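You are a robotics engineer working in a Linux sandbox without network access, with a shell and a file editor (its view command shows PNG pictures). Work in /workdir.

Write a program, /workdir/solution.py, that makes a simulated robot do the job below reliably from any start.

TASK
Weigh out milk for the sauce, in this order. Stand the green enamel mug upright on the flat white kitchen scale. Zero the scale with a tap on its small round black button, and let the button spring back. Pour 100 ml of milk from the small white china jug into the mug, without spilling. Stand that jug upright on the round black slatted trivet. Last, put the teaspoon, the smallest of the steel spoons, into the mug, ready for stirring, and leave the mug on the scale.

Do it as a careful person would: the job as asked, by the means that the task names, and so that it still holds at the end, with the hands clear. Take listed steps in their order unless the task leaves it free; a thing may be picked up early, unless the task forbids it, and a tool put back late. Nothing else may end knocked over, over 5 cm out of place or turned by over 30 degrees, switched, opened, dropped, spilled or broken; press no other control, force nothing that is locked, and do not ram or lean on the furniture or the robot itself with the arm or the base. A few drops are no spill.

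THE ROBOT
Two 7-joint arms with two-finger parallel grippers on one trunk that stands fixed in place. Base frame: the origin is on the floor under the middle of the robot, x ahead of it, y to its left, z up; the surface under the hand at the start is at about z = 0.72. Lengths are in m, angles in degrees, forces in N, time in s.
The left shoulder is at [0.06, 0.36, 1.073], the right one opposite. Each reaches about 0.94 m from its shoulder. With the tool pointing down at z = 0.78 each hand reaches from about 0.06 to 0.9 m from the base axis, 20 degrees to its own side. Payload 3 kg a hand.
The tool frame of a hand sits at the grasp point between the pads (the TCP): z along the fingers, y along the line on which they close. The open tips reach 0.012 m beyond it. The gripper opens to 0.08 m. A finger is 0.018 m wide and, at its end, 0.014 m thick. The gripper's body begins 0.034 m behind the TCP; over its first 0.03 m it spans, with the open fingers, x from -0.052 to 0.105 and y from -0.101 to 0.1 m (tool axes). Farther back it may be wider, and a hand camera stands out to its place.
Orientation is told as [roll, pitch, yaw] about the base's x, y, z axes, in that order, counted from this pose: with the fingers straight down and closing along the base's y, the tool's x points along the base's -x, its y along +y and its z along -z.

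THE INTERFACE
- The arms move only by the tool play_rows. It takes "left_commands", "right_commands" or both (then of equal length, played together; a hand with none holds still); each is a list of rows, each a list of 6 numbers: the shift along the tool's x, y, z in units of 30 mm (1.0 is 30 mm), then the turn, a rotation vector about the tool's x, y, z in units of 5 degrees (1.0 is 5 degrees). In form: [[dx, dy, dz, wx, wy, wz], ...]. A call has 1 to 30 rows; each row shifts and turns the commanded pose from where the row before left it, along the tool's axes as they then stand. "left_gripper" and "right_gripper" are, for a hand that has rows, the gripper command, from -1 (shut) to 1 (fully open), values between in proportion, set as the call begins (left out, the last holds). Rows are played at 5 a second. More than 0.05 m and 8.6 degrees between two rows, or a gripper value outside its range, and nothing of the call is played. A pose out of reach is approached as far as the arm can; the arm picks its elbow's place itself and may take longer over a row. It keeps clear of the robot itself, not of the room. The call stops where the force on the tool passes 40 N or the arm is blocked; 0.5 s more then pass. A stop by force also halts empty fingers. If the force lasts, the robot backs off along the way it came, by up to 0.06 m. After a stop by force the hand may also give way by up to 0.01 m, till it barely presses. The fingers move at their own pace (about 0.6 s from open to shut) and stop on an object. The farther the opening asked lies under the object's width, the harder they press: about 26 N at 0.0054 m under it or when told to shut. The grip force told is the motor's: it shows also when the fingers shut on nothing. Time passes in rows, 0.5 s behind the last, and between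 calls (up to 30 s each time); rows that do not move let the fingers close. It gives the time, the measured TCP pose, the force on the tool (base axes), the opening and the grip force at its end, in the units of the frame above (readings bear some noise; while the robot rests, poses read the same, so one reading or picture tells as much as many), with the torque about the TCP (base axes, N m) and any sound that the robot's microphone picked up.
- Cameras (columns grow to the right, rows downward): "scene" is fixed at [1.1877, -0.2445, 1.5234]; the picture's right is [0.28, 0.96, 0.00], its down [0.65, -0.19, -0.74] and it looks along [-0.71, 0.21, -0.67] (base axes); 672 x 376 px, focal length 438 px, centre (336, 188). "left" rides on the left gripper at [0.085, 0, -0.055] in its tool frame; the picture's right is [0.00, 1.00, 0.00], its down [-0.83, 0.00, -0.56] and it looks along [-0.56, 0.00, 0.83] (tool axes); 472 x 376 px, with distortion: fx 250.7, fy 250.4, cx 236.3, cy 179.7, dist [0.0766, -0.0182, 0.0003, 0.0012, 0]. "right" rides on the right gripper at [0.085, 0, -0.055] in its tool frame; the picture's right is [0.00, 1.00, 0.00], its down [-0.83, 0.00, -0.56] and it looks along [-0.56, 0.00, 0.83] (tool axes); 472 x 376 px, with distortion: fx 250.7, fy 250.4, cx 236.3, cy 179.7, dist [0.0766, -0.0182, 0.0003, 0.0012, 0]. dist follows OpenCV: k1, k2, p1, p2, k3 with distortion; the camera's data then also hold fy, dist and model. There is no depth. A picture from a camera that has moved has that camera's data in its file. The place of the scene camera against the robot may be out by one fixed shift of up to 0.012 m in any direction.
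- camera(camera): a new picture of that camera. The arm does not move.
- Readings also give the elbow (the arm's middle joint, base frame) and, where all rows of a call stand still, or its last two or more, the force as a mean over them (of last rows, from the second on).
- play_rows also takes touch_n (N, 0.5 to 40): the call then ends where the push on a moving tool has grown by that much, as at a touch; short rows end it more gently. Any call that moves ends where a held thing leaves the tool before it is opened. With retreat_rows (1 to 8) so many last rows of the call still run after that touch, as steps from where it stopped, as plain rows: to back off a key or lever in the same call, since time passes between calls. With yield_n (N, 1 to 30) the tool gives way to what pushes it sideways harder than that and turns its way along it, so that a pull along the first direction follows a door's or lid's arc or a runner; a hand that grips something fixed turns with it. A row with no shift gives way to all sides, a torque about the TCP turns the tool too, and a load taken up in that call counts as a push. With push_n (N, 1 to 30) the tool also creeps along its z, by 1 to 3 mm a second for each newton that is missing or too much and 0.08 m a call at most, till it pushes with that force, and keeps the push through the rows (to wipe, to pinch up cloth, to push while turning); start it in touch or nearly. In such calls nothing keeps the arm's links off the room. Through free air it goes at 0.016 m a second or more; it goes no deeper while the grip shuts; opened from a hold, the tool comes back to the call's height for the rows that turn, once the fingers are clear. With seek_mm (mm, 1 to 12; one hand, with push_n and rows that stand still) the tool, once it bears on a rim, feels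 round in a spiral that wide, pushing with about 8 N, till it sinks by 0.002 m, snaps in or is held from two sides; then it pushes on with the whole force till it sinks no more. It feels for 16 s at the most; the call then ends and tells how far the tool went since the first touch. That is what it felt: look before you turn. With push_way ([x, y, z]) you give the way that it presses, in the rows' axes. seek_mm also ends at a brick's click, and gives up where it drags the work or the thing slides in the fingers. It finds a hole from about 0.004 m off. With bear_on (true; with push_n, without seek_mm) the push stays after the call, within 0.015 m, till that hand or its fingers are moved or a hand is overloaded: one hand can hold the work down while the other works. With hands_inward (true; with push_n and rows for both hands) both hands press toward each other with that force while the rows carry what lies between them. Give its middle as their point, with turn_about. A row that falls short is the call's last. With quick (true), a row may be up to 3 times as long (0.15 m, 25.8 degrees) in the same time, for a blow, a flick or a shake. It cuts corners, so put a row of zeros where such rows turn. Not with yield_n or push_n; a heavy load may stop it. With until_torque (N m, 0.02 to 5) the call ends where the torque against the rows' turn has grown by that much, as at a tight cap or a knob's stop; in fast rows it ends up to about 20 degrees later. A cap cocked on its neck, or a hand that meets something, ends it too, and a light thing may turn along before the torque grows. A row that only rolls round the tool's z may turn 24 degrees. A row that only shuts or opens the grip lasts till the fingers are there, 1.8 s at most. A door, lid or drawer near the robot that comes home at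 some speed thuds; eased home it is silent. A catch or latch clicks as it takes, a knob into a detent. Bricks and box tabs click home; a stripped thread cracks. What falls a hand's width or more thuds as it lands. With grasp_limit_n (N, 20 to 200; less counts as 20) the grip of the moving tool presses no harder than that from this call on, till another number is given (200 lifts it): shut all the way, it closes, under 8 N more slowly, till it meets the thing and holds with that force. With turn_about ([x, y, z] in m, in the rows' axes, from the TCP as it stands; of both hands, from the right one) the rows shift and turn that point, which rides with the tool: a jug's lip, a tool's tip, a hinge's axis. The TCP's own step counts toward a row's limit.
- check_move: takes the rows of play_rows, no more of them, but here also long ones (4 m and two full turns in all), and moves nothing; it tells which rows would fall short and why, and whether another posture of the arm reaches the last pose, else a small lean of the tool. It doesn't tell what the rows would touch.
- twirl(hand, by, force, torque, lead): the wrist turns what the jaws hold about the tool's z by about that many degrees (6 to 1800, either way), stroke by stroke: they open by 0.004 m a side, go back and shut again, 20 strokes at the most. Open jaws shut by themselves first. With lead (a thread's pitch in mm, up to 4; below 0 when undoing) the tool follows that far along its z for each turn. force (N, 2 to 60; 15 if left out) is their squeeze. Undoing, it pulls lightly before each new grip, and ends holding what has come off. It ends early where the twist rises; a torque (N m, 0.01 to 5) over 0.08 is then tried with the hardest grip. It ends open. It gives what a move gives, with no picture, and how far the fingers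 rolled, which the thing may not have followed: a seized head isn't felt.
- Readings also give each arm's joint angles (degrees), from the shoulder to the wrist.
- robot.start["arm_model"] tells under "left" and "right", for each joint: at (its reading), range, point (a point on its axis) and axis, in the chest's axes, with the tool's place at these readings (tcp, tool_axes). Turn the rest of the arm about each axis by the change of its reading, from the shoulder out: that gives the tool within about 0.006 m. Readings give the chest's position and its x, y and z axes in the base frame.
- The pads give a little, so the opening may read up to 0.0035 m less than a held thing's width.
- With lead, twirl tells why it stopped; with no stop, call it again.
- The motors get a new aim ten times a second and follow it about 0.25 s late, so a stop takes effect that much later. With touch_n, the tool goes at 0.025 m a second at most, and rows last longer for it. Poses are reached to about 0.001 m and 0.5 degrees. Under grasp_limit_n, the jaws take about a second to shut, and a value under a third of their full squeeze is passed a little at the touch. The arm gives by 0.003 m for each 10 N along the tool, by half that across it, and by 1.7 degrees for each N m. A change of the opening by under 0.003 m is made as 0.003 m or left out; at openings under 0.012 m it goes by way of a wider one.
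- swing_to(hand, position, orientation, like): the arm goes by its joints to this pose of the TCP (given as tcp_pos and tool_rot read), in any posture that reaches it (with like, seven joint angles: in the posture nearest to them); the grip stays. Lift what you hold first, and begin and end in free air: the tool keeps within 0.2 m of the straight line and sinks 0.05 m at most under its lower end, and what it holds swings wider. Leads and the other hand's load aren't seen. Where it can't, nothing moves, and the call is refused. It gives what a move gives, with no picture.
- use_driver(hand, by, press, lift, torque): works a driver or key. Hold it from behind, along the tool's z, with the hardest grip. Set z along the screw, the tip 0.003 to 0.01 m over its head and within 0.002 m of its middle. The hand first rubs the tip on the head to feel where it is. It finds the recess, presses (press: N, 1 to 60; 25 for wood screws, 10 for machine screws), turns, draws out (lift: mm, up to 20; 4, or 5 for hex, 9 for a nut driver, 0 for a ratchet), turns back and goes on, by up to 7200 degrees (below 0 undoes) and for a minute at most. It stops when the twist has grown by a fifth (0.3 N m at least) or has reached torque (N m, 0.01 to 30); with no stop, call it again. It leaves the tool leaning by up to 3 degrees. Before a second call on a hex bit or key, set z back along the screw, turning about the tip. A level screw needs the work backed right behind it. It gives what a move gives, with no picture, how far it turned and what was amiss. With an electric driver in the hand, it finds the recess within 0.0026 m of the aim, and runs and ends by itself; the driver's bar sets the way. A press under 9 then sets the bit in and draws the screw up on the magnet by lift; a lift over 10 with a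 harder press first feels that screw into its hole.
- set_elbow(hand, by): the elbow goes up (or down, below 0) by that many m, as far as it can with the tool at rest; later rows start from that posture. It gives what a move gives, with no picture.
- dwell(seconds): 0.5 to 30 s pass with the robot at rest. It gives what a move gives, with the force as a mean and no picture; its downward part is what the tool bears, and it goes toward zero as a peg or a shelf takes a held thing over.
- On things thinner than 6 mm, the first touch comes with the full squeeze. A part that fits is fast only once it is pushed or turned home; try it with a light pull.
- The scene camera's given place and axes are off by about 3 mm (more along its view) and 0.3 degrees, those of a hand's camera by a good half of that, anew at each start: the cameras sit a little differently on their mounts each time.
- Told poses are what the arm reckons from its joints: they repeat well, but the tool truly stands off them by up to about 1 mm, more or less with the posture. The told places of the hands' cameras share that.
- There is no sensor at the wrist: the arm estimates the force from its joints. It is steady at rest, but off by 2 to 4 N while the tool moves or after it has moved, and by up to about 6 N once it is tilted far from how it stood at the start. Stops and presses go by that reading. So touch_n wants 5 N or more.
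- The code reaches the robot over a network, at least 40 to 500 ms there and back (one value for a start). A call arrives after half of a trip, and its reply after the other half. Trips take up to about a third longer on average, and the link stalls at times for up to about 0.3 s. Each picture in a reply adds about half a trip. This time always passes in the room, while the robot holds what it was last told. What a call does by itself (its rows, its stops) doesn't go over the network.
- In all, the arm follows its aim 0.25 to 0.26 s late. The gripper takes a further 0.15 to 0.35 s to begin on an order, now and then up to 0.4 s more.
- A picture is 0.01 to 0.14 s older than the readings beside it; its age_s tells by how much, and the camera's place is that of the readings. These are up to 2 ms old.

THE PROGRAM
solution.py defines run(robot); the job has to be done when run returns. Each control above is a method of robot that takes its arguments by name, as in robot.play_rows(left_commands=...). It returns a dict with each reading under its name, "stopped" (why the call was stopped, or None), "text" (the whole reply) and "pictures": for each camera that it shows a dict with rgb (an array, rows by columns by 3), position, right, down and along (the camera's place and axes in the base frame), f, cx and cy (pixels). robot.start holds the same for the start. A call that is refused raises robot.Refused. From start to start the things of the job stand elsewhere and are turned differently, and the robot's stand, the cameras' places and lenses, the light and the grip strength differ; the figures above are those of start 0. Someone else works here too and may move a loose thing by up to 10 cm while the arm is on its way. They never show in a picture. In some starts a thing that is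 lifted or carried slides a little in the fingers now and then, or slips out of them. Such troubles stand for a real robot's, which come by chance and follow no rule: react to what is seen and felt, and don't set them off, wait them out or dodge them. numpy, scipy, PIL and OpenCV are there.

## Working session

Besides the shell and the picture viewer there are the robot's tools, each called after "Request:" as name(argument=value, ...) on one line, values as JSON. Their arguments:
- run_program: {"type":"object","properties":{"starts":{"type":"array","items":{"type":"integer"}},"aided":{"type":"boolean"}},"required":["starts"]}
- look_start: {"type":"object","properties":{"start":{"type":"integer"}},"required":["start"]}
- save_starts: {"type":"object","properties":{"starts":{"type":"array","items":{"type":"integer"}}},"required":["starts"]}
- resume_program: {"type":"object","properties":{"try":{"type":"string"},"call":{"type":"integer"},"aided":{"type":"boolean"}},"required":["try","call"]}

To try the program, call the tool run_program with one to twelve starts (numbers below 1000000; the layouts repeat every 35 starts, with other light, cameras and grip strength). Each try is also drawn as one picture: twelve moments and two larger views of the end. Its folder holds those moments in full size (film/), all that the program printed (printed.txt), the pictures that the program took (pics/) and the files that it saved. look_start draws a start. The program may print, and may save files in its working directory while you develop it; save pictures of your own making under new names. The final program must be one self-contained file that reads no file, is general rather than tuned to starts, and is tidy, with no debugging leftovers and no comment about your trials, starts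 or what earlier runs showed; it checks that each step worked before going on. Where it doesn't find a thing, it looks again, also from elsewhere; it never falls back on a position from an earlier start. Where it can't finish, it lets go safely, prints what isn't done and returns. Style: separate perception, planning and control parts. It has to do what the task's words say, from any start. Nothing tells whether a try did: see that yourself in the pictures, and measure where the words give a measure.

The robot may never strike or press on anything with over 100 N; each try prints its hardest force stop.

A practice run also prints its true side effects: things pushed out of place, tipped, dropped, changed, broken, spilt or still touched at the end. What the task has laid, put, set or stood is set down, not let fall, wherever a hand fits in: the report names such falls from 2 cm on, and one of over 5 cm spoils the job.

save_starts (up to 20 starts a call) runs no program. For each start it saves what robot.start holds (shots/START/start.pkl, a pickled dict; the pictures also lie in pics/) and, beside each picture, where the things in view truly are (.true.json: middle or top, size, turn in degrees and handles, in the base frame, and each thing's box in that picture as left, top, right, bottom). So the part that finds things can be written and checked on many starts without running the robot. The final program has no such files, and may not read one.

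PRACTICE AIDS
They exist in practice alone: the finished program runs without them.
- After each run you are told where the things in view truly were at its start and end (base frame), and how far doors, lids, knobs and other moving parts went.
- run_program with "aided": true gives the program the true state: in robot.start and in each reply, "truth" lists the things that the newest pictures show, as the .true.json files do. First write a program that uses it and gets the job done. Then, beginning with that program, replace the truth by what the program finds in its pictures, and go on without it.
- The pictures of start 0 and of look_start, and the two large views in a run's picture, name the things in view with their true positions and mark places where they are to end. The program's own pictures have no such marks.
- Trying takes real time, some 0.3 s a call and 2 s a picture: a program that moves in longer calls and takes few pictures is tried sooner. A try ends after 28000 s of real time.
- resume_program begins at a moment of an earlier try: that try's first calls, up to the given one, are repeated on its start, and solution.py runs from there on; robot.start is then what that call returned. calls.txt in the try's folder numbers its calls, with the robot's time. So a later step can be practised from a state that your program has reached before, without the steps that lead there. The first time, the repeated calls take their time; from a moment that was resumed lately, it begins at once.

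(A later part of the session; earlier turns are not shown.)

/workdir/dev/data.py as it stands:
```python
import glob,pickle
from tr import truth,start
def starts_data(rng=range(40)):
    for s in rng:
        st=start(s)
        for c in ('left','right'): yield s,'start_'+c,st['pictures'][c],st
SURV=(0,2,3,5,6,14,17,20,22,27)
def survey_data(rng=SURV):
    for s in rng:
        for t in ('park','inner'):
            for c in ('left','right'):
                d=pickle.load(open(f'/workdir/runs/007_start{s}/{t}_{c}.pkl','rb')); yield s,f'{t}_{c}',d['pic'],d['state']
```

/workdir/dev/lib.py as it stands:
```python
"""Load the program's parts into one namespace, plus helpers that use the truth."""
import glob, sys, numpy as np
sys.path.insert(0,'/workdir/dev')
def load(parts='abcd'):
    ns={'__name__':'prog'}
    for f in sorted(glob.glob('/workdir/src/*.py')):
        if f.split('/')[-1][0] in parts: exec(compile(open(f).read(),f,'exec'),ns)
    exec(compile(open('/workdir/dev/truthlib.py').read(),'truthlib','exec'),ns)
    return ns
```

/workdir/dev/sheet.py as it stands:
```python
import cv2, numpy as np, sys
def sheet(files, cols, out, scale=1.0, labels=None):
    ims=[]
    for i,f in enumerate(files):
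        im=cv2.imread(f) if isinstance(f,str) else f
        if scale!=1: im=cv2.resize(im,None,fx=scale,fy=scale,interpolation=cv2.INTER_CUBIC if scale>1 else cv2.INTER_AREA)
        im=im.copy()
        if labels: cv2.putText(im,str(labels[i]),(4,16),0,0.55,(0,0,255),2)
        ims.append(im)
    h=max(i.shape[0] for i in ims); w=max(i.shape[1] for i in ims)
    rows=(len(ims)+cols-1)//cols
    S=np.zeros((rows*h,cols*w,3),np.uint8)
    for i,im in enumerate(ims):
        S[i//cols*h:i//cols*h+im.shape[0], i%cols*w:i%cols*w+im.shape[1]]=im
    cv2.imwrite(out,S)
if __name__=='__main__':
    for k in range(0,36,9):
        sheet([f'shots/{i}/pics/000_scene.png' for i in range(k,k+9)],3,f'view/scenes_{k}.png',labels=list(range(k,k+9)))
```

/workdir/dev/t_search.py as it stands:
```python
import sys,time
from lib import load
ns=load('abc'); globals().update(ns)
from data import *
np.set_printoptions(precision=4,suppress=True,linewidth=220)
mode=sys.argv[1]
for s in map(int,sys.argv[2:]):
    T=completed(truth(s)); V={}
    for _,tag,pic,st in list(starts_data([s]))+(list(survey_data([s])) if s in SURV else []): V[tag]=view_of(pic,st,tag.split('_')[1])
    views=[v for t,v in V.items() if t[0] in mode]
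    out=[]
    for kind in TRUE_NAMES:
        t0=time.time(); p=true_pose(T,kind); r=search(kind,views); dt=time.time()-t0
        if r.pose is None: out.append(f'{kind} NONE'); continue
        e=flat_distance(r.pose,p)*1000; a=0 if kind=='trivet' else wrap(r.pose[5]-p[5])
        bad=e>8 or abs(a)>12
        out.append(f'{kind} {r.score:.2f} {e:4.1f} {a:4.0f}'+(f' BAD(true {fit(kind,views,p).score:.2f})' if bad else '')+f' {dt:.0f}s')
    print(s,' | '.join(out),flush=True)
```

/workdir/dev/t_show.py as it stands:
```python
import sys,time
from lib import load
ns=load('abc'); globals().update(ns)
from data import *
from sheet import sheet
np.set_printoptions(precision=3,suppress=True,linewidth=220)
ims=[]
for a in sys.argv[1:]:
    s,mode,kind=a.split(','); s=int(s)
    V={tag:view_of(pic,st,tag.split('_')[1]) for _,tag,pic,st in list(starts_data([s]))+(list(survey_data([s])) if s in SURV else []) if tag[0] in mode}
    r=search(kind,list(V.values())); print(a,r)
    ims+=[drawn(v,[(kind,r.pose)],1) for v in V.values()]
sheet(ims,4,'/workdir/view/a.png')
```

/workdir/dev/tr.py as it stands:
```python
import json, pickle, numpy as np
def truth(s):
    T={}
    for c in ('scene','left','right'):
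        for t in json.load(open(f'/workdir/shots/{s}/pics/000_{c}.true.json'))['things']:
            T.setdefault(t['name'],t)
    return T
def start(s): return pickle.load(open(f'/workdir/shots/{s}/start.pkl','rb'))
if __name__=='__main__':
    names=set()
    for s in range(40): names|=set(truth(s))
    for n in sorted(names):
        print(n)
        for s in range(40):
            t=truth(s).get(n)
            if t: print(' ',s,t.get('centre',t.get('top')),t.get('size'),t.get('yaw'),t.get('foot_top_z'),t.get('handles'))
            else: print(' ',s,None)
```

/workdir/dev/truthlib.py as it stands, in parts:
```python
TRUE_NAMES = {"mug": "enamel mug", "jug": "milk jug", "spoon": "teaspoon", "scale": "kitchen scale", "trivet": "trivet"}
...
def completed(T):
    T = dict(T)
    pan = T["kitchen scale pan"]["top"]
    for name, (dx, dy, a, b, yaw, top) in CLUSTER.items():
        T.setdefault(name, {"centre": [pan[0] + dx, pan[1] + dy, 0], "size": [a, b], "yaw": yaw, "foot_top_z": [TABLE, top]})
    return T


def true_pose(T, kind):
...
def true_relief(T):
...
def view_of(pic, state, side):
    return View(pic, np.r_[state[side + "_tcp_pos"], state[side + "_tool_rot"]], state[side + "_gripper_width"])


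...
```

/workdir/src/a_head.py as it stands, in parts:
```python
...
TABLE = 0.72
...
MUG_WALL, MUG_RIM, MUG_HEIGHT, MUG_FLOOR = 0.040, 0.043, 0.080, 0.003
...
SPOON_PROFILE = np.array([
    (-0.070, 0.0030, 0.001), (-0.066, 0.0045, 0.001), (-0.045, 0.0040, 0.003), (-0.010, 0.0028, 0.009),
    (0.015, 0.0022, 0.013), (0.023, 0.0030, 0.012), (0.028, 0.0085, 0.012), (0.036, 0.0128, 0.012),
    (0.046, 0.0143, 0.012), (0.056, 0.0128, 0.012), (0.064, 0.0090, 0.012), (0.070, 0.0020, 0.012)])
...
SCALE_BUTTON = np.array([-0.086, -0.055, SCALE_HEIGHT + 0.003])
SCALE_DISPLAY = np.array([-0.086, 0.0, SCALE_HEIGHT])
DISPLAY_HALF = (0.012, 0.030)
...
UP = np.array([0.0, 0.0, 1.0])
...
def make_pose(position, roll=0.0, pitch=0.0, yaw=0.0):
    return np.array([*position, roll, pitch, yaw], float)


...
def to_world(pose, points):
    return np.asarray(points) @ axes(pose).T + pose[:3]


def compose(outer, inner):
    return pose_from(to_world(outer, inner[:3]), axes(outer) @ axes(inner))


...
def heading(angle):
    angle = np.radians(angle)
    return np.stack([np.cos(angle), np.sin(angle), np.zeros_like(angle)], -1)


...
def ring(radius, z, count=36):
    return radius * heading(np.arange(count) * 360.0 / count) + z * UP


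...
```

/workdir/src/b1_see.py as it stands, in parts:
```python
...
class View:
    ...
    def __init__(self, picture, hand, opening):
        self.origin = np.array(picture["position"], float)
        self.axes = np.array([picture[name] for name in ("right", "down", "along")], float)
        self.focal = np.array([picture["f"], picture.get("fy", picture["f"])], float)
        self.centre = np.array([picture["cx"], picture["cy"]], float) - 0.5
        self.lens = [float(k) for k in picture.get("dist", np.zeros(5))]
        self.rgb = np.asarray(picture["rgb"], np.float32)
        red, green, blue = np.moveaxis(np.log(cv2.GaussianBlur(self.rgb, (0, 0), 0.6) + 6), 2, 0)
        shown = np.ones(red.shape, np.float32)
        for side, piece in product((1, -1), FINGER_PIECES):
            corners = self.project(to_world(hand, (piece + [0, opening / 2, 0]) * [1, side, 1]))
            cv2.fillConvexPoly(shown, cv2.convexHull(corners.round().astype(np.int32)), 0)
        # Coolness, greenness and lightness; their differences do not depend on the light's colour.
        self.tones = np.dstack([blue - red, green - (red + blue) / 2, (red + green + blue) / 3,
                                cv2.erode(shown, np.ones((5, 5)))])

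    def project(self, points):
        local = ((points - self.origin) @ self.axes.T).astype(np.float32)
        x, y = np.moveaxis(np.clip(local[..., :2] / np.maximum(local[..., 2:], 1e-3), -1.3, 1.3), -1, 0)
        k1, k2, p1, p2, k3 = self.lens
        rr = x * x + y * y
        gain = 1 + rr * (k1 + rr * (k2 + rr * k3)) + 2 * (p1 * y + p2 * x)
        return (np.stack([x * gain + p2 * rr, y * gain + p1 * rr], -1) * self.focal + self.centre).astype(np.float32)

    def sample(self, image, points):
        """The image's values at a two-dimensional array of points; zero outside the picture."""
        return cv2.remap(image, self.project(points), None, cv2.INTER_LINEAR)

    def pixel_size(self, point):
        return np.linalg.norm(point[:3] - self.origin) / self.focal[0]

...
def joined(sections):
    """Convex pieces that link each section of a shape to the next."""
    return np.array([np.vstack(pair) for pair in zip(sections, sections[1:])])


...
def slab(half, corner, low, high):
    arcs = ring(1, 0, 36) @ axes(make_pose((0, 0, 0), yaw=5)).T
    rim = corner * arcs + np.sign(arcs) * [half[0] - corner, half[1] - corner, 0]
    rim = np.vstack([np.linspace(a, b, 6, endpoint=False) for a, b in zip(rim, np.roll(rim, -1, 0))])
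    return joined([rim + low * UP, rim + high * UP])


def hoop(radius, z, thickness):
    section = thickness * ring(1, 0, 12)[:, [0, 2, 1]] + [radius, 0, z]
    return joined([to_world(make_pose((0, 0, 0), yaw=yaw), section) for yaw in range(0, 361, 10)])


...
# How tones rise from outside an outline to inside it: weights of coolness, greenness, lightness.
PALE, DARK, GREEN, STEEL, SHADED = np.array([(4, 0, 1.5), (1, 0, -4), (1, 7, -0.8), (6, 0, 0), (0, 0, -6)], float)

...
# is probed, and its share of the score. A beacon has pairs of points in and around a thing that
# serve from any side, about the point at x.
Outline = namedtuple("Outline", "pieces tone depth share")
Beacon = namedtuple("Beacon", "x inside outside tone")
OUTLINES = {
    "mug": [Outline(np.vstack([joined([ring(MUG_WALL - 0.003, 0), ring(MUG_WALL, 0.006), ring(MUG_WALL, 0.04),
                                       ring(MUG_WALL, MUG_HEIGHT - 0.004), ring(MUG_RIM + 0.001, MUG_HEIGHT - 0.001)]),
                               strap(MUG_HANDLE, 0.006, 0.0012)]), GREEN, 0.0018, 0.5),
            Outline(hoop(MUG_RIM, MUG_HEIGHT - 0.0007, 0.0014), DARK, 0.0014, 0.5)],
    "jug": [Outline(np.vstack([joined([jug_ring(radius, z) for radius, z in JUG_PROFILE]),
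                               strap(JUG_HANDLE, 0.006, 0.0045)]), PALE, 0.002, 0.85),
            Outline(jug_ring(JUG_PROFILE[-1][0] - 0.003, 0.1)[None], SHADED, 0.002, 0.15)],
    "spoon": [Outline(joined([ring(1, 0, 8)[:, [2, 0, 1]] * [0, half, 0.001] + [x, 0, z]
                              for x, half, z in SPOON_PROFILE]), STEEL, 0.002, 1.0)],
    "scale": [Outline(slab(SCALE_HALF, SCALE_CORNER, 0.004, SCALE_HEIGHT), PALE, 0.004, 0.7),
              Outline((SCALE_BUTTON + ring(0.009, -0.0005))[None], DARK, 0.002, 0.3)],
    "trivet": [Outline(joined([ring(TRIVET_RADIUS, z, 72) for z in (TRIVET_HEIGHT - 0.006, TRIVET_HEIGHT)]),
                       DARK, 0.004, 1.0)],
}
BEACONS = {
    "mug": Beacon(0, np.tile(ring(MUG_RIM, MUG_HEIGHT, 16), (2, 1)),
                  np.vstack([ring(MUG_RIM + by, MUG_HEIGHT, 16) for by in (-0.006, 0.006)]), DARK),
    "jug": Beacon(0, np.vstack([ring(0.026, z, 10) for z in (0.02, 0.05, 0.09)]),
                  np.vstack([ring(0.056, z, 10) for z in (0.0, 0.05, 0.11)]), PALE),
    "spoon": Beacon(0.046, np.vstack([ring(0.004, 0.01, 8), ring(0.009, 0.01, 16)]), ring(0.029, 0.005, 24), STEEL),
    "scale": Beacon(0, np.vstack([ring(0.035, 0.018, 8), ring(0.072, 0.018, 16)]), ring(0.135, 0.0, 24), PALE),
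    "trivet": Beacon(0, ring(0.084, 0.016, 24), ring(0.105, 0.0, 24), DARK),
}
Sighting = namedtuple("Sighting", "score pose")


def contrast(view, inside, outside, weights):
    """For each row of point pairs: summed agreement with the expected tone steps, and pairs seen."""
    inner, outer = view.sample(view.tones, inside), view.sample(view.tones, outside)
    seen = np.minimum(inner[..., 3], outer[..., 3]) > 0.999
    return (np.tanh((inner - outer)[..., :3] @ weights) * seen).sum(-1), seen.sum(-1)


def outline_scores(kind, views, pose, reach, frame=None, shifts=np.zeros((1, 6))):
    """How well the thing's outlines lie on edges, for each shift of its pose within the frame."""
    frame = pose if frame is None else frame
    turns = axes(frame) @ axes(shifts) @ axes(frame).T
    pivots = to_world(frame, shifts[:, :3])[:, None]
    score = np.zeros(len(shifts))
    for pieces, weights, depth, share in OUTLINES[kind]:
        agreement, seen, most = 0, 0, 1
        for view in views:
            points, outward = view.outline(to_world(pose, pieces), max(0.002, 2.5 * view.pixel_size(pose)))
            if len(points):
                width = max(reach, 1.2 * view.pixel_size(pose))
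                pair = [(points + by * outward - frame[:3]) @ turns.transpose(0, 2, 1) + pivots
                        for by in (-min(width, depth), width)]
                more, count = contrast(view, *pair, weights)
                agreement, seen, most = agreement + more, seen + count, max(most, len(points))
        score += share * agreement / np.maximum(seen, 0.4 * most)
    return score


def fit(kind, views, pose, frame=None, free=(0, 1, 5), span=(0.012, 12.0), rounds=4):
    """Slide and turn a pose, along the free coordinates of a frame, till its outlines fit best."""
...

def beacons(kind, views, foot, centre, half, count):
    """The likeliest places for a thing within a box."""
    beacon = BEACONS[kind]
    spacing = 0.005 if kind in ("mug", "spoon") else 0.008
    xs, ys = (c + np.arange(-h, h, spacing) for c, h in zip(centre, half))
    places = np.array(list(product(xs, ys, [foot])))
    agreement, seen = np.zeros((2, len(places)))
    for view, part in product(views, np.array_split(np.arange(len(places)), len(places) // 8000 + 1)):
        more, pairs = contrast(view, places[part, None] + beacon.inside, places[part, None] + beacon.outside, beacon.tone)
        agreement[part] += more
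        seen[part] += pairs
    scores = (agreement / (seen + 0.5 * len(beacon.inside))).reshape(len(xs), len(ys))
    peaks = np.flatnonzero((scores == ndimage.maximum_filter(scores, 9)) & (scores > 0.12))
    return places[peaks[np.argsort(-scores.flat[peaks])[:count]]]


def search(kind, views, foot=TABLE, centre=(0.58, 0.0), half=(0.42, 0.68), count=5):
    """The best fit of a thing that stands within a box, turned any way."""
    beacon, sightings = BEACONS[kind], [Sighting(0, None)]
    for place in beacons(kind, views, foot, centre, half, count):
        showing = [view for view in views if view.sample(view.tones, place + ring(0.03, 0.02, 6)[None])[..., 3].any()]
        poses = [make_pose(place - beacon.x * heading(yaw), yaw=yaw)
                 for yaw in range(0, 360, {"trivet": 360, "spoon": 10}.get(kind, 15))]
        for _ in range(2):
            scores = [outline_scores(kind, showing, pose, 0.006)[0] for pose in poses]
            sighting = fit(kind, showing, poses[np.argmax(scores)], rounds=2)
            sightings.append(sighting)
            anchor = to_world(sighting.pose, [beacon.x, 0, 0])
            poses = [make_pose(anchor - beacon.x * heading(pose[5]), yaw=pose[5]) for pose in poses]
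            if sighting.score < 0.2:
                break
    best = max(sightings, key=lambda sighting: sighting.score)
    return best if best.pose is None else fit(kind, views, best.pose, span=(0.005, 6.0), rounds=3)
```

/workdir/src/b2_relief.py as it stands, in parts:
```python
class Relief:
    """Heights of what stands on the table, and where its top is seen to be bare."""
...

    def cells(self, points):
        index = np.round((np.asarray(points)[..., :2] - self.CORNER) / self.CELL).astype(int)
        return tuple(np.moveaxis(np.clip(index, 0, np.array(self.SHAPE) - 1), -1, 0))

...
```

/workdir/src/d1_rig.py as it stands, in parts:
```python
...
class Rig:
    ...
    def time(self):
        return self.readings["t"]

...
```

View /workdir/view/a.png

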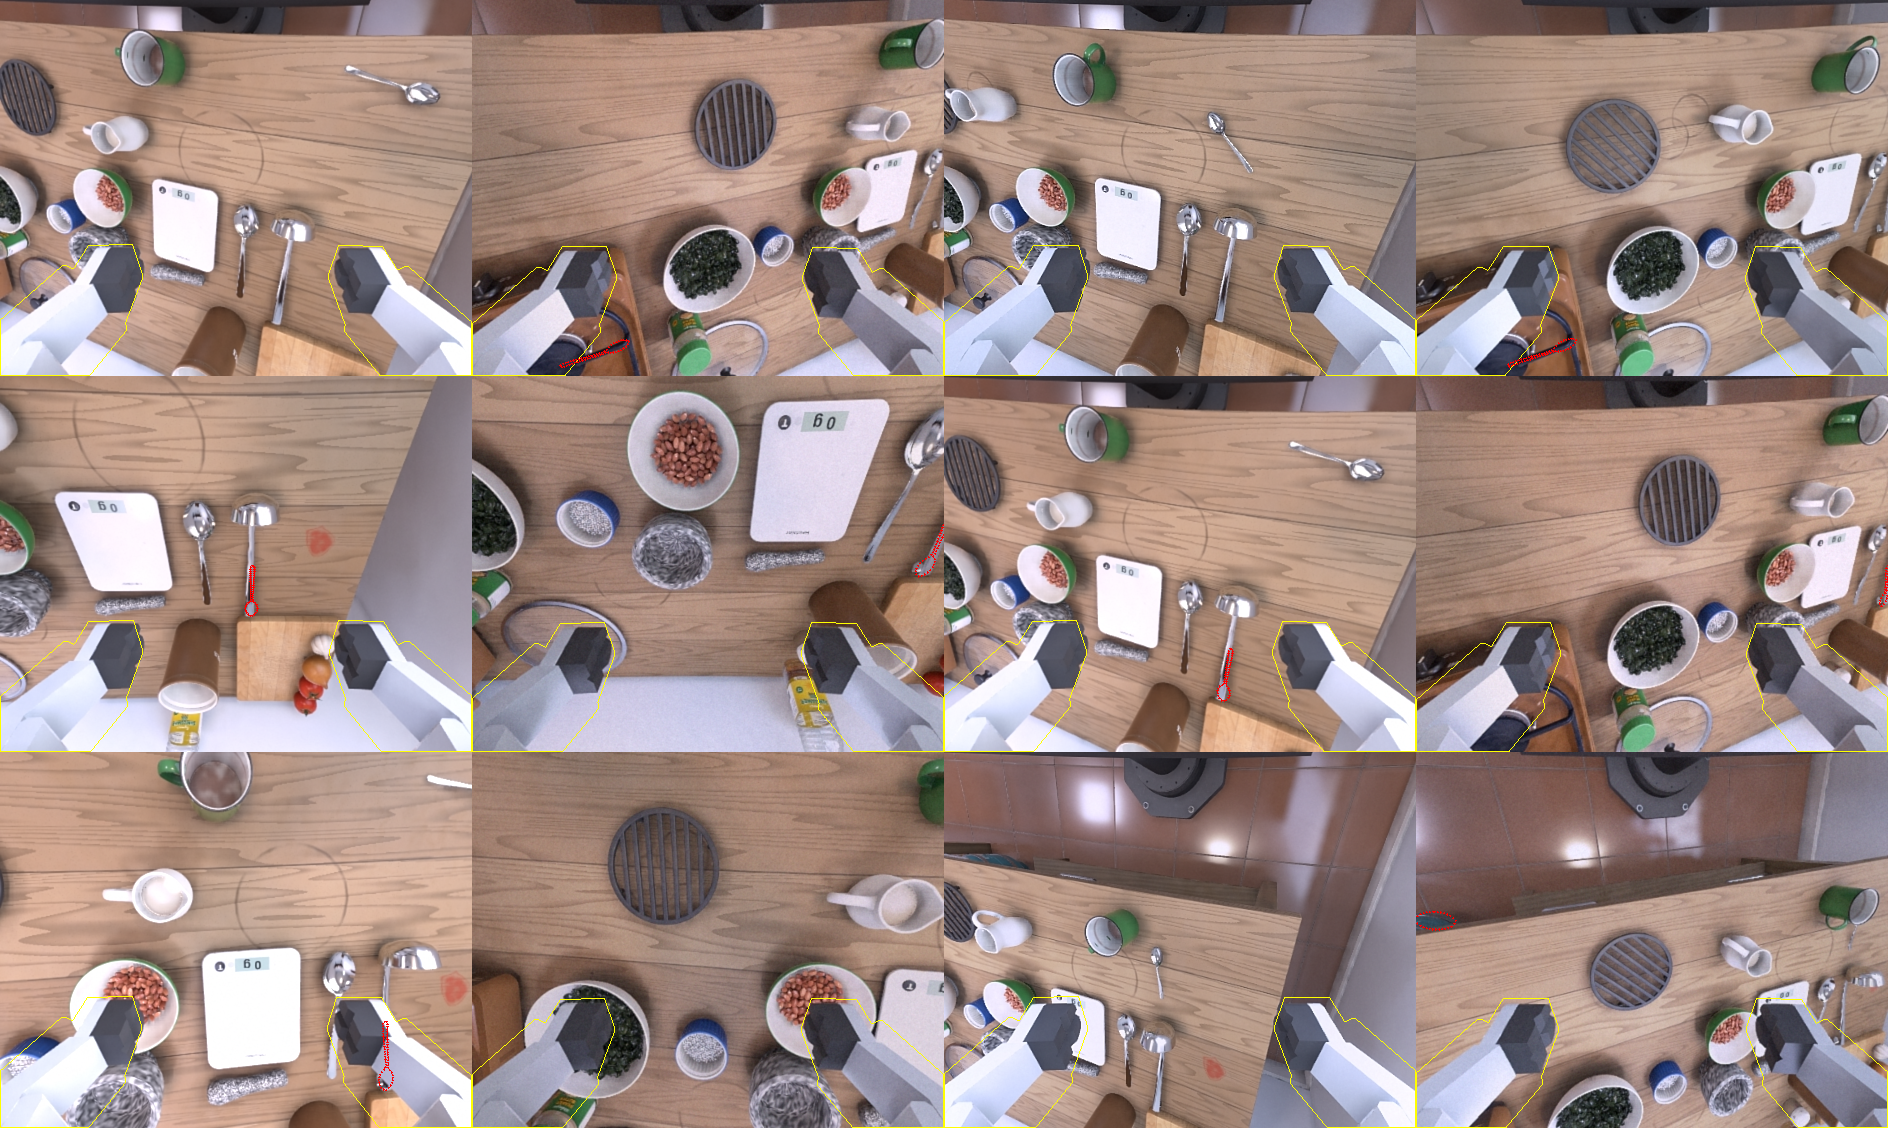

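```bash
cd /workdir && python - <<'EOF'
s=open('src/b1_see.py').read()
s=s.replace('''                                cv2.erode(shown, np.ones((5, 5)))])
''','''                                cv2.erode(shown, np.ones((5, 5)))])
        self.wood = self._find_wood()

    def _find_wood(self):
        """Mask of the bare table top, which is the warmest of the tones that cover much of it."""
        tones = self.sample(self.tones, Relief.places[60:150:2, 40:260:2] + TABLE * UP).reshape(-1, 4)
        tones = tones if tones[:, 3].sum() > 600 else self.tones[::4, ::4].reshape(-1, 4)
        tones = tones[tones[:, 3] > 0.999]
        typical = np.median(tones[np.abs(tones[:, 0] - np.percentile(tones[:, 0], 30)) < 0.07], axis=0)
        cool, green, light, _ = np.moveaxis(cv2.GaussianBlur(self.tones, (0, 0), 0.7) - typical, 2, 0)
        return ((cool > -0.24) & (cool < 0.14) & (np.abs(green) < 0.07) & (light > -0.9)).astype(np.float32)
''')
s=s.replace('''    "spoon": [Outline(joined([ring(1, 0, 8)[:, [2, 0, 1]] * [0, half, 0.001] + [x, 0, z]
                              for x, half, z in SPOON_PROFILE]), STEEL, 0.002, 1.0)],
''','''    "spoon": [Outline(joined([ring(1, 0, 8)[:, [2, 0, 1]] * [0, half, 0.001] + [x, 0, z] for x, half, z in part]),
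                      STEEL, 0.002, 0.5) for part in (SPOON_PROFILE[:6], SPOON_PROFILE[5:])],
''')
a=s.index('BEACONS = {'); b=s.index('Sighting = namedtuple')
s=s[:a]+'''BEACONS = {
    "mug": Beacon(0, np.vstack([ring(0.037, 0.008, 12), ring(0.04, 0.04, 12), ring(0.034, MUG_HEIGHT, 12)]),
                  np.vstack([ring(0.062, z, 12) for z in (0.0, 0.04, 0.085)]), np.array([3.0, 6.0, -0.5]), 0.02),
    "jug": Beacon(0, np.vstack([ring(0.026, z, 10) for z in (0.02, 0.05, 0.09)]),
                  np.vstack([ring(0.056, z, 10) for z in (0.0, 0.05, 0.11)]), PALE, 0.018),
    "spoon": Beacon(0.046, np.vstack([ring(0.004, 0.01, 8), ring(0.009, 0.01, 16)]), ring(0.029, 0.005, 24),
                    STEEL, 0.01),
    "scale": Beacon(0, np.vstack([ring(0.035, 0.018, 8), ring(0.072, 0.018, 16)]), ring(0.135, 0.0, 24), PALE, 0.036),
    "trivet": Beacon(0, ring(0.084, 0.016, 24), ring(0.105, 0.0, 24), DARK, 0.015),
}
'''+s[b:]
s=s.replace('"x inside outside tone")','"x inside outside tone slack")').replace("serve from any side, about the point at x.","serve from any side, about the point at x, and place it to within the slack.")
a=s.index('def beacons(')
s=s[:a]+'''def beacons(kind, views, foot, centre, half, count):
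    """The likeliest places for a thing within a box."""
    beacon = BEACONS[kind]
    xs, ys = (c + np.arange(-h, h, 0.005 if kind == "spoon" else 0.008) for c, h in zip(centre, half))
    places = np.array(list(product(xs, ys, [foot])))
    agreement, seen = np.zeros((2, len(places)))
    for view, part in product(views, np.array_split(np.arange(len(places)), len(places) // 8000 + 1)):
        outside = places[part, None] + beacon.outside
        more, pairs = contrast(view, places[part, None] + beacon.inside, outside, beacon.tone)
        agreement[part] += more * (view.sample(view.wood, outside).mean(1) ** 2 if kind == "spoon" else 1)
        seen[part] += pairs
    scores = (agreement / (seen + 0.3 * len(beacon.inside))).reshape(len(xs), len(ys))
    peaks = np.flatnonzero((scores == ndimage.maximum_filter(scores, 7)) & (scores > 0.1))
    return places[peaks[np.argsort(-scores.flat[peaks])[:count]]]


def best_turns(kind, views, place, reach, count):
    """The poses of a thing with its beacon at a place that fit best, each turned another way."""
    yaws = np.arange(0.0, 360, {"trivet": 360, "spoon": 8}.get(kind, 12))
    poses = np.array([make_pose(place - BEACONS[kind].x * heading(yaw), yaw=yaw) for yaw in yaws])
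    scores = np.array([outline_scores(kind, views, pose, reach)[0] for pose in poses])
    scores[scores < ndimage.maximum_filter1d(scores, 5, mode="wrap")] = -1
    return poses[np.argsort(-scores)[:count]]


def search(kind, views, foot=TABLE, centre=(0.58, 0.0), half=(0.42, 0.66), count=8):
    """The best fit of a thing that stands within a box, turned any way."""
    beacon, rough, sightings = BEACONS[kind], [], [Sighting(0, None)]
    for place in beacons(kind, views, foot, centre, half, count):
        showing = [view for view in views if view.sample(view.tones, place + ring(0.03, 0.02, 6)[None])[..., 3].any()]
        pose = best_turns(kind, showing, place, beacon.slack / 2, 1)[0]
        rough.append((fit(kind, showing, pose, span=(beacon.slack, 12.0), rounds=3), showing))
    for sighting, showing in sorted(rough, key=lambda pair: -pair[0].score)[:2]:
        for pose in best_turns(kind, showing, to_world(sighting.pose, [beacon.x, 0, 0]), 0.004, 2):
            sightings.append(fit(kind, showing, pose, span=(0.008, 9.0)))
    return max(sightings, key=lambda sighting: sighting.score)
'''
s=s.replace("np.maximum(seen, 0.4 * most)","np.maximum(seen, 0.65 * most)")
open('src/b1_see.py','w').write(s)
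EOF
cd dev; export OMP_NUM_THREADS=1 OPENBLAS_NUM_THREADS=1; (timeout 550 python t_search.py spi 0 2 3 5 6 14 17 20 22 27 > /tmp/p1.txt &  timeout 550 python t_search.py p 0 2 3 5 6 14 17 20 22 27 > /tmp/p2.txt; wait); cat /tmp/p1.txt /tmp/p2.txt
```

```text
0 mug 0.46  1.4   -1 3s | jug 0.74  1.2    1 3s | spoon 0.75  1.2    1 3s | scale 0.82  1.0   -1 2s | trivet 0.76  2.6    0 1s
2 mug 0.39 773.5   54 BAD(true 0.32) 3s | jug 0.78  0.2   -1 2s | spoon 0.73  2.3    0 3s | scale 0.79  2.0   -0 2s | trivet 0.68  2.3    0 1s
3 mug 0.46  3.2    1 3s | jug 0.66  1.7    1 2s | spoon 0.68  2.4    0 3s | scale 0.41 26.9  177 BAD(true 0.71) 2s | trivet 0.82  2.4    0 1s
5 mug 0.41  1.8   -1 3s | jug 0.67  2.1   -1 2s | spoon 0.74  2.2    0 3s | scale 0.86  1.6   -0 2s | trivet 0.70  3.7    0 1s
6 mug 0.44  1.3   -0 3s | jug 0.74  1.7   -0 3s | spoon 0.81  0.7    0 3s | scale 0.88  1.2   -0 2s | trivet 0.56  1.5    0 1s
14 mug 0.54  1.7    1 3s | jug 0.73  0.6   -0 3s | spoon 0.81  2.3    0 2s | scale 0.36 679.4 -179 BAD(true 0.78) 2s | trivet 0.74  1.9    0 1s
17 mug 0.31 807.2 -119 BAD(true 0.32) 3s | jug 0.75  2.0    0 2s | spoon 0.73  4.6   -1 3s | scale 0.43 460.4  -90 BAD(true 0.79) 1s | trivet 0.73  1.9    0 1s
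20 mug 0.47  0.4   -1 3s | jug 0.49  1.5    2 2s | spoon 0.72  2.2    1 3s | scale 0.80  0.6   -1 2s | trivet 0.73  1.6    0 1s
22 mug 0.54  3.4    0 3s | jug 0.79  2.3    0 2s | spoon 0.79  3.8    0 3s | scale 0.42 638.8  -85 BAD(true 0.88) 2s | trivet 0.73  2.0    0 1s
27 mug 0.38  1.3    2 4s | jug 0.72  1.0   -1 3s | spoon 0.73  0.7    2 3s | scale 0.82  3.0   -1 2s | trivet 0.86  1.9    0 1s
0 mug 0.49  1.5    0 2s | jug 0.67  1.5    2 1s | spoon 0.75  0.8    0 1s | scale 0.79  1.8   -1 1s | trivet 0.66  4.0    0 0s
2 mug 0.34  3.8   -2 2s | jug 0.70  0.5    1 1s | spoon 0.76  1.9    0 1s | scale 0.75  2.8   -1 1s | trivet 0.70  3.0    0 0s
3 mug 0.41  2.8    2 2s | jug 0.56  2.0    3 1s | spoon 0.52 244.2  170 BAD(true 0.49) 1s | scale 0.65 10.9    1 BAD(true 0.59) 1s | trivet 0.77  2.3    0 0s
5 mug 0.39  1.8   -2 2s | jug 0.64  3.7    1 1s | spoon 0.68  2.6    0 1s | scale 0.35 32.8   87 BAD(true 0.80) 1s | trivet 0.65  5.5    0 0s
6 mug 0.45  3.2    1 2s | jug 0.65  1.6    1 1s | spoon 0.81  0.7    0 1s | scale 0.36 51.2 -177 BAD(true 0.80) 1s | trivet 0.56 11.0    0 BAD(true 0.57) 0s
14 mug 0.57  1.7    0 2s | jug 0.69  2.2   -1 1s | spoon 0.83  2.2   -0 1s | scale 0.82  2.4   -0 1s | trivet 0.75  2.5    0 0s
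17 mug 0.38  7.9  167 BAD(true 0.35) 2s | jug 0.69  2.9    1 1s | spoon 0.79  3.9   -1 1s | scale 0.74  4.0   -0 1s | trivet 0.75  0.6    0 0s
20 mug 0.55  3.3    2 1s | jug 0.26 890.4  108 BAD(true 0.49) 1s | spoon 0.81  1.1    0 1s | scale 0.80  0.7   -1 1s | trivet 0.71  2.2    0 0s
22 mug 0.34 893.8  -11 BAD(true 0.52) 2s | jug 0.68  3.0    1 1s | spoon 0.82  3.3    0 1s | scale 0.83  5.2   -1 1s | trivet 0.68  3.1    0 0s
27 mug 0.48  1.2    1 2s | jug 0.66  0.5   -1 1s | spoon 0.75  0.3    1 1s | scale 0.48 15.6   13 BAD(true 0.80) 1s | trivet 0.83  0.8    0 0s
```

```bash
cd /workdir && python - <<'EOF'
s=open('src/b1_see.py').read()
s=s.replace('''GREEN, 0.0018, 0.5),
            Outline(hoop(MUG_RIM, MUG_HEIGHT - 0.0007, 0.0014), DARK, 0.0014, 0.5)],''','''GREEN, 0.003, 0.45),
            Outline(hoop(MUG_RIM, MUG_HEIGHT - 0.0007, 0.0014), DARK, 0.0014, 0.25),
            Outline(ring(MUG_RIM - 0.0014, MUG_HEIGHT)[None], ENAMEL, 0.008, 0.3)],''')
s=s.replace("PALE, DARK, GREEN, STEEL, SHADED = np.array([(4, 0, 1.5), (1, 0, -4), (1, 7, -0.8), (6, 0, 0), (0, 0, -6)], float)",
"PALE, DARK, GREEN, ENAMEL, STEEL, SHADED = np.array(\n    [(4, 0, 1.5), (1, 0, -4), (1, 7, -0.8), (2.5, -4, 2), (6, 0, 0), (0, 0, -6)], float)")
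s=s.replace("PALE, 0.004, 0.7)","PALE, 0.012, 0.7)").replace("PALE, 0.002, 0.85)","PALE, 0.004, 0.85)").replace("DARK, 0.004, 1.0)","DARK, 0.006, 1.0)")
a=s.index('def best_turns(')
s=s[:a]+'''def best_turns(kind, views, place, slack, count):
    """The best rough poses of a thing with its beacon near a place, each turned another way."""
    shifts = np.array([make_pose((x, y, 0)) for x, y in product(np.linspace(-slack, slack, 5), repeat=2)])
    poses = [make_pose(place - BEACONS[kind].x * heading(yaw), yaw=yaw)
             for yaw in np.arange(0.0, 360, {"trivet": 360, "spoon": 8}.get(kind, 12))]
    table = np.array([outline_scores(kind, views, pose, slack / 2, pose, shifts) for pose in poses])
    scores = table.max(1)
    scores[scores < ndimage.maximum_filter1d(scores, 5, mode="wrap")] = -1
    return [compose(poses[i], shifts[table[i].argmax()]) for i in np.argsort(-scores)[:count]]


def search(kind, views, foot=TABLE, centre=(0.58, 0.0), half=(0.42, 0.66), count=8):
    """The best fit of a thing that stands within a box, turned any way."""
    beacon, rough, sightings = BEACONS[kind], [], [Sighting(0, None)]
    for place in beacons(kind, views, foot, centre, half, count):
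        showing = [view for view in views if view.sample(view.tones, place + ring(0.03, 0.02, 6)[None])[..., 3].any()]
        pose = best_turns(kind, showing, place, beacon.slack, 1)[0]
        rough.append((fit(kind, showing, pose, span=(0.6 * beacon.slack, 9.0), rounds=3), showing))
    for sighting, showing in sorted(rough, key=lambda pair: -pair[0].score)[:2]:
        for pose in best_turns(kind, showing, to_world(sighting.pose, [beacon.x, 0, 0]), 0.006, 2):
            sightings.append(fit(kind, showing, pose, span=(0.008, 9.0)))
    return max(sightings, key=lambda sighting: sighting.score)
'''
s=s.replace("max(0.002, 2.5 * view.pixel_size(pose)))","max(0.002, reach / 2, 2.5 * view.pixel_size(pose)))")
open('src/b1_see.py','w').write(s)
EOF
cd dev; export OMP_NUM_THREADS=1 OPENBLAS_NUM_THREADS=1; (timeout 550 python t_search.py spi 0 2 3 5 6 14 17 20 22 27 > /tmp/p1.txt &  timeout 550 python t_search.py p 0 2 3 5 6 14 17 20 22 27 > /tmp/p2.txt; wait); cat /tmp/p1.txt /tmp/p2.txt
```

```text
0 mug 0.57  1.5   -0 4s | jug 0.76  1.2    1 3s | spoon 0.75  1.2    1 3s | scale 0.82  1.0   -1 2s | trivet 0.76  2.6    0 1s
2 mug 0.51 774.6   55 BAD(true 0.43) 4s | jug 0.80  0.2   -1 3s | spoon 0.73  2.3    0 3s | scale 0.79  2.0   -0 3s | trivet 0.68  2.4    0 1s
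3 mug 0.57  3.0    1 5s | jug 0.69  1.7    1 3s | spoon 0.68  2.4    0 3s | scale 0.72  5.2   -2 2s | trivet 0.82  2.4    0 1s
5 mug 0.53  1.8   -1 4s | jug 0.70  2.1   -1 3s | spoon 0.74  2.2    0 3s | scale 0.86  1.6   -0 3s | trivet 0.70  3.7    0 1s
6 mug 0.55  1.4   -0 4s | jug 0.76  1.8    0 3s | spoon 0.81  0.6    0 3s | scale 0.88  1.2   -0 3s | trivet 0.57  1.5    0 1s
14 mug 0.61  1.5    1 4s | jug 0.75  0.3   -1 3s | spoon 0.81  2.3    0 3s | scale 0.78  1.4    0 3s | trivet 0.74  1.9    0 1s
17 mug 0.40  3.3   -0 4s | jug 0.78  1.9    0 2s | spoon 0.73  4.6   -1 3s | scale 0.83  3.9   -0 2s | trivet 0.73  1.9    0 1s
20 mug 0.56  0.4   -1 5s | jug 0.52  1.5    2 3s | spoon 0.72  2.2    1 3s | scale 0.81  0.6   -1 2s | trivet 0.73  1.6    0 1s
22 mug 0.64  3.5   -0 4s | jug 0.81  2.3    0 2s | spoon 0.79  3.8    0 3s | scale 0.88  4.1   -1 2s | trivet 0.73  2.0    0 1s
27 mug 0.48  1.6    2 6s | jug 0.75  1.0   -1 3s | spoon 0.73  0.7    2 3s | scale 0.45 628.0  177 BAD(true 0.83) 2s | trivet 0.86  1.9    0 1s
0 mug 0.63  1.7    1 2s | jug 0.72  1.7    1 1s | spoon 0.75  0.8    0 1s | scale 0.48 24.2  176 BAD(true 0.79) 1s | trivet 0.66  4.1    0 0s
2 mug 0.49  2.6    1 2s | jug 0.73  0.6    0 1s | spoon 0.76  1.9    0 1s | scale 0.75  2.8   -1 1s | trivet 0.70  3.1    0 0s
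3 mug 0.56  2.1    3 2s | jug 0.63  1.7    3 1s | spoon 0.56 251.2  169 BAD(true 0.49) 1s | scale 0.72 10.0   -2 BAD(true 0.59) 1s | trivet 0.78  2.3    0 0s
5 mug 0.54  1.7   -2 2s | jug 0.69  3.6    1 1s | spoon 0.68  2.5    0 1s | scale 0.80  3.9   -1 1s | trivet 0.65  5.5    0 0s
6 mug 0.53  3.1    1 2s | jug 0.70  1.8    1 1s | spoon 0.81  0.6    0 1s | scale 0.80  0.7   -0 1s | trivet 0.57 11.1    0 BAD(true 0.56) 0s
14 mug 0.66  1.4    0 2s | jug 0.73  2.1   -1 1s | spoon 0.83  2.2   -0 1s | scale 0.82  2.4   -0 1s | trivet 0.75  2.5    0 0s
17 mug 0.45  3.1    0 2s | jug 0.74  2.6    1 1s | spoon 0.79  3.9   -1 1s | scale 0.74  4.0   -0 1s | trivet 0.75  0.6    0 0s
20 mug 0.65  3.3    2 2s | jug 0.27 888.4  109 BAD(true 0.54) 1s | spoon 0.81  1.1    0 1s | scale 0.52 20.1  176 BAD(true 0.80) 1s | trivet 0.71  2.2    0 0s
22 mug 0.63  3.1   -2 2s | jug 0.73  3.1    2 1s | spoon 0.82  3.3    0 1s | scale 0.83  5.3   -1 1s | trivet 0.68  3.1    0 0s
27 mug 0.60  1.0    2 2s | jug 0.72  0.6   -1 1s | spoon 0.75  0.3    1 1s | scale 0.48 15.1   14 BAD(true 0.81) 1s | trivet 0.83  0.8    0 0s
```

```bash
cd /workdir/dev; python t_show.py 2,spi,mug 20,p,scale 27,p,scale 3,p,spoon
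```

```text
2,spi,mug Sighting(score=np.float64(0.5121498186166598), pose=array([  0.969,  -0.488,   0.72 ,   0.   ,  -0.   , 172.064]))
20,p,scale Sighting(score=np.float64(0.5152048279460981), pose=array([  0.795,   0.092,   0.72 ,   0.   ,  -0.   , 175.861]))
27,p,scale Sighting(score=np.float64(0.484334640891778), pose=array([ 0.84 ,  0.149,  0.72 ,  0.   , -0.   , 13.772]))
3,p,spoon Sighting(score=np.float64(0.5584574072199229), pose=array([ 0.845,  0.3  ,  0.72 ,  0.   , -0.   , -2.717]))
```

View /workdir/view/a.png

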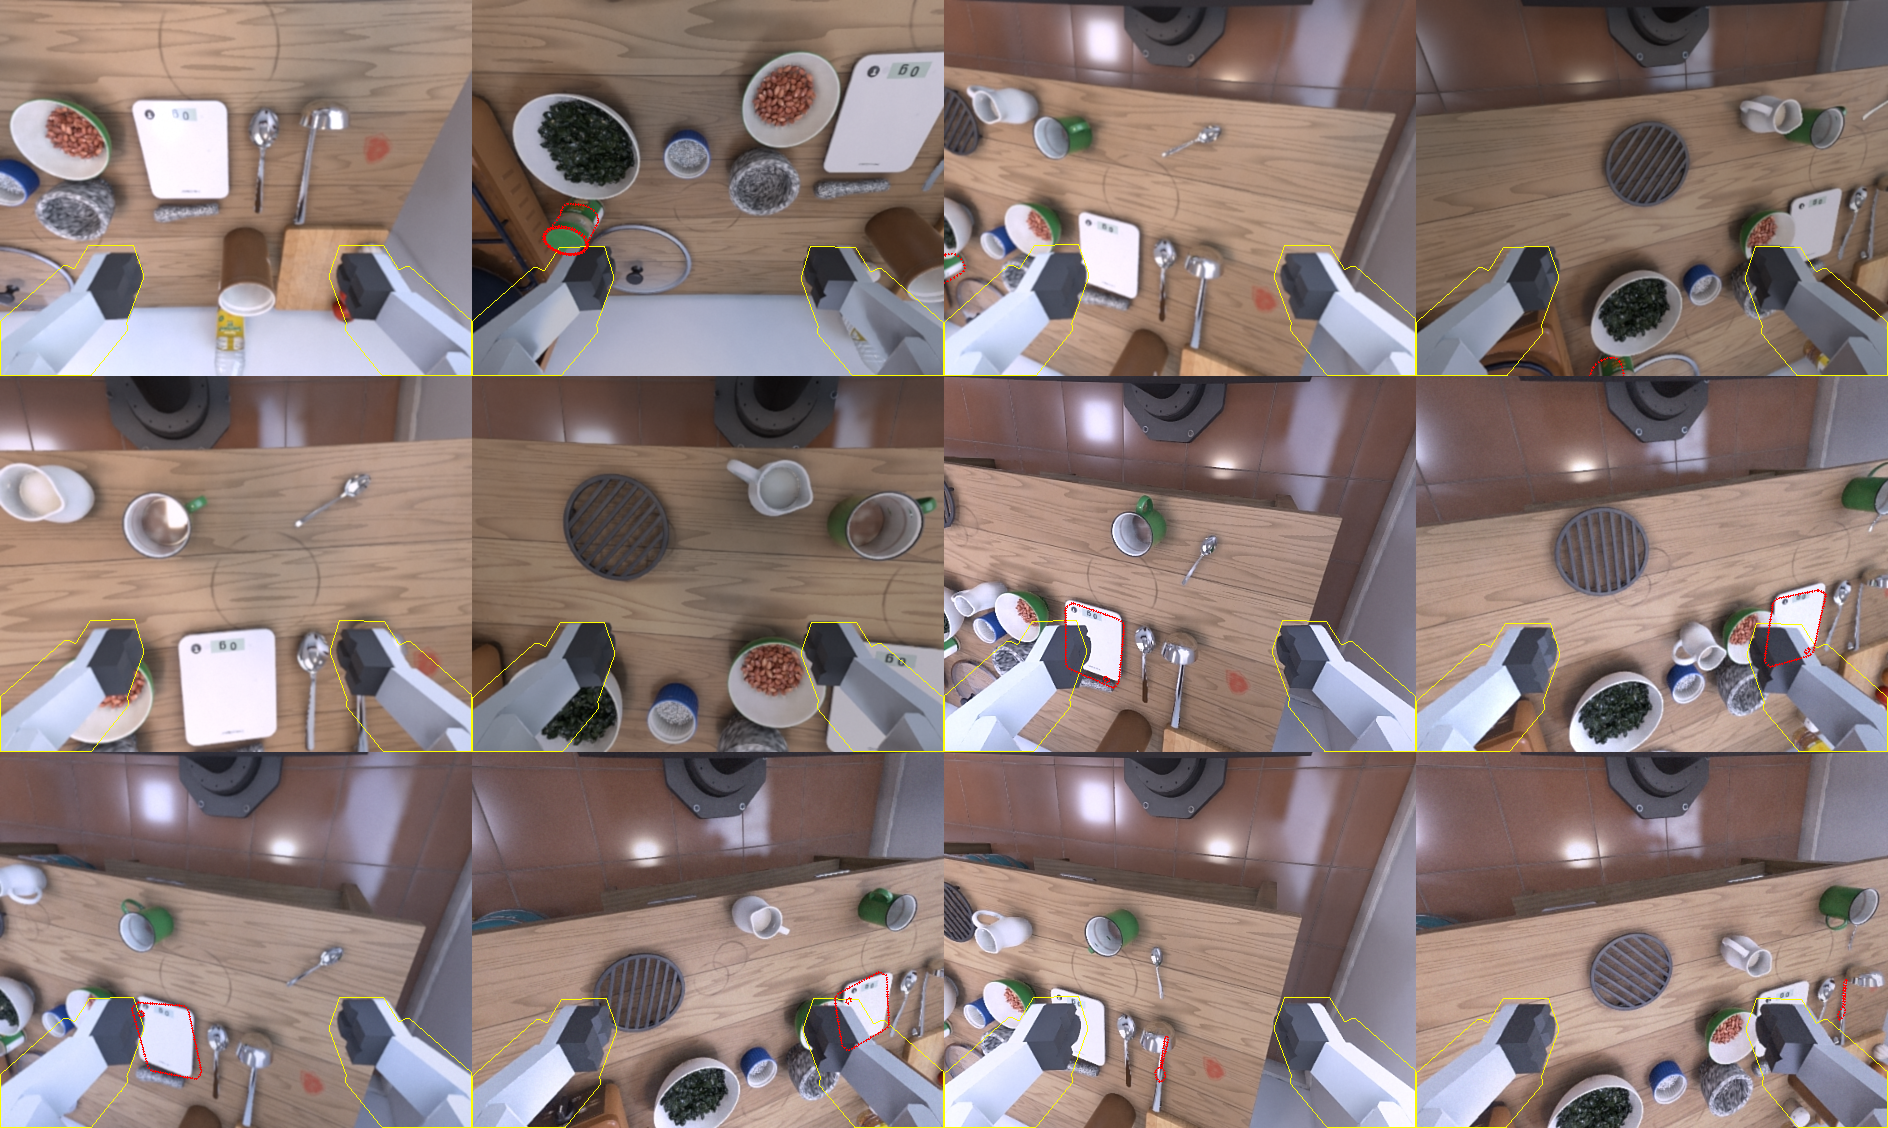

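```bash
cd /workdir && python - <<'EOF'
s=open('src/b1_see.py').read()
s=s.replace("(2.5, -4, 2), (6, 0, 0), (0, 0, -6)], float)","(3, -10, 1.5), (6, 0, 0), (0, 0, -6), (5, 10, -4)], float)").replace("STEEL, SHADED = np","STEEL, SHADED, GLASS = np")
s=s.replace('''PALE, 0.012, 0.7),
              Outline((SCALE_BUTTON + ring(0.009, -0.0005))[None], DARK, 0.002, 0.3)],''','''PALE, 0.012, 0.76),
              Outline((SCALE_BUTTON + ring(0.009, -0.0005))[None], DARK, 0.002, 0.12),
              Outline(SCALE_DISPLAY + slab(DISPLAY_HALF, 0.001, 0, 0), GLASS, 0.002, 0.12)],''')
s=s.replace('''        rough.append((fit(kind, showing, pose, span=(0.6 * beacon.slack, 9.0), rounds=3), showing))
''','''        rough.append((vetted(kind, showing, fit(kind, showing, pose, span=(0.6 * beacon.slack, 9.0), rounds=3)), showing))
''')
s=s.replace("sightings.append(fit(kind, showing, pose, span=(0.008, 9.0)))","sightings.append(vetted(kind, showing, fit(kind, showing, pose, span=(0.008, 9.0))))")
s=s.replace('''def search(kind''','''def vetted(kind, views, sighting):
    """Mark down a teaspoon without bare table beyond both its ends: it may be part of a larger spoon."""
    if kind != "spoon":
        return sighting
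    beyond = to_world(sighting.pose, [[(end * x, 0, 0.005) for x in (0.078, 0.084, 0.09)] for end in (-1, 1)])
    covered = np.mean([view.sample(view.tones, beyond)[..., 3] * (1 - view.sample(view.wood, beyond)) for view in views], 0)
    return sighting._replace(score=sighting.score * (1 - 0.5 * covered.mean(1).max()))


def search(kind''')
open('src/b1_see.py','w').write(s)
s=open('src/b2_relief.py').read()
s=s.replace('''    def cells(self''','''    @classmethod
    def carved(cls, views, things):
        """Heights of the clutter: the space that no view sees bare table through, less the known things."""
        relief, ground = cls(), cls.places + TABLE * UP
        shown = np.array([view.sample(view.tones, ground)[..., 3] > 0.999 for view in views])
        bare = shown & (np.array([view.sample(view.wood, ground) for view in views]) > 0.5)
        relief.clear = bare.sum(0) > 0.4 * shown.sum(0)
        top = np.zeros(cls.SHAPE, np.uint8)
        broad = ndimage.binary_opening(relief.clear, iterations=5)
        parts = ndimage.label(broad)[0]
        largest = np.argwhere(parts == np.bincount(parts[broad]).argmax())
        cv2.fillConvexPoly(top, cv2.convexHull(largest[:, ::-1].astype(np.int32)), 1)
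        relief.clear &= top > 0
        verdicts = [view.verdicts(things) for view in views]
        for z in TABLE + np.arange(0.005, 0.1, 0.01):
            free, filled = np.zeros((2, *cls.SHAPE))
            for view, verdict in zip(views, verdicts):
                points = cls.places + z * UP
                behind = view.origin + (points - view.origin) * (view.origin[2] - TABLE) / (view.origin[2] - z)
                vote = view.sample(verdict, points)
                free += vote < -0.9
                filled += (vote > 0.1) & (top[relief.cells(behind)] > 0)
            relief.heights[(filled > 1 + 3 * free) & (top > 0)] = z + 0.005
        relief.heights = ndimage.grey_opening(relief.heights, 2)
        return relief

    def cells(self''')
open('src/b2_relief.py','w').write(s)
s=open('src/b1_see.py').read()
s=s.replace('''    def pixel_size(self''','''    def verdicts(self, things):
        """For each pixel: -1 for bare table, 1 for clutter, 0 for the fingers and the known things."""
        other = ndimage.binary_opening(self.wood < 0.5, np.ones((2, 2)))
        verdict = np.where(ndimage.binary_fill_holes(ndimage.binary_closing(other, iterations=2)) | other, 1.0, -1.0)
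        known = np.zeros(verdict.shape, np.uint8)
        for kind, pose in things.items():
            for outline in OUTLINES[kind]:
                for piece in self.project(to_world(pose, outline.pieces)):
                    cv2.fillConvexPoly(known, cv2.convexHull(piece.round().astype(np.int32)), 1)
        verdict[(cv2.dilate(known, np.ones((9, 9))) > 0) & (verdict > 0)] = 0
        return (verdict * (self.tones[..., 3] > 0.5)).astype(np.float32)

    def pixel_size(self''')
open('src/b1_see.py','w').write(s)
EOF
cat > dev/t_rel.py <<'EOF'
import sys,time
from lib import load
ns=load('abc'); globals().update(ns)
from data import *
from sheet import sheet
ims=[]
def hm(r):
    im=cv2.applyColorMap(np.clip((r.heights-TABLE)*2300,0,255).astype(np.uint8),cv2.COLORMAP_TURBO); im[r.clear&(r.heights<=TABLE)]=(200,200,200)
    return cv2.resize(im[::-1,::-1],None,fx=2,fy=2,interpolation=0)
for s in map(int,sys.argv[1:]):
    T=completed(truth(s))
    V=[view_of(pic,st,tag.split('_')[1]) for _,tag,pic,st in list(starts_data([s]))+list(survey_data([s]))]
    th={k:true_pose(T,k) for k in TRUE_NAMES}
    t0=time.time(); r=Relief.carved(V,th); print(time.time()-t0)
    ims+=[hm(r),hm(true_relief(T)),cv2.addWeighted(V[2].rgb[...,::-1].astype(np.uint8),0.5,np.dstack([(V[2].verdicts(th)*127+127).astype(np.uint8)]*3),0.5,0)]
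sheet(ims,3,'/workdir/view/a.png')
EOF
cd dev; python t_rel.py 3 5 20 2
```

```text
0.35956740379333496
0.36464524269104004
0.36641621589660645
0.3609809875488281
```

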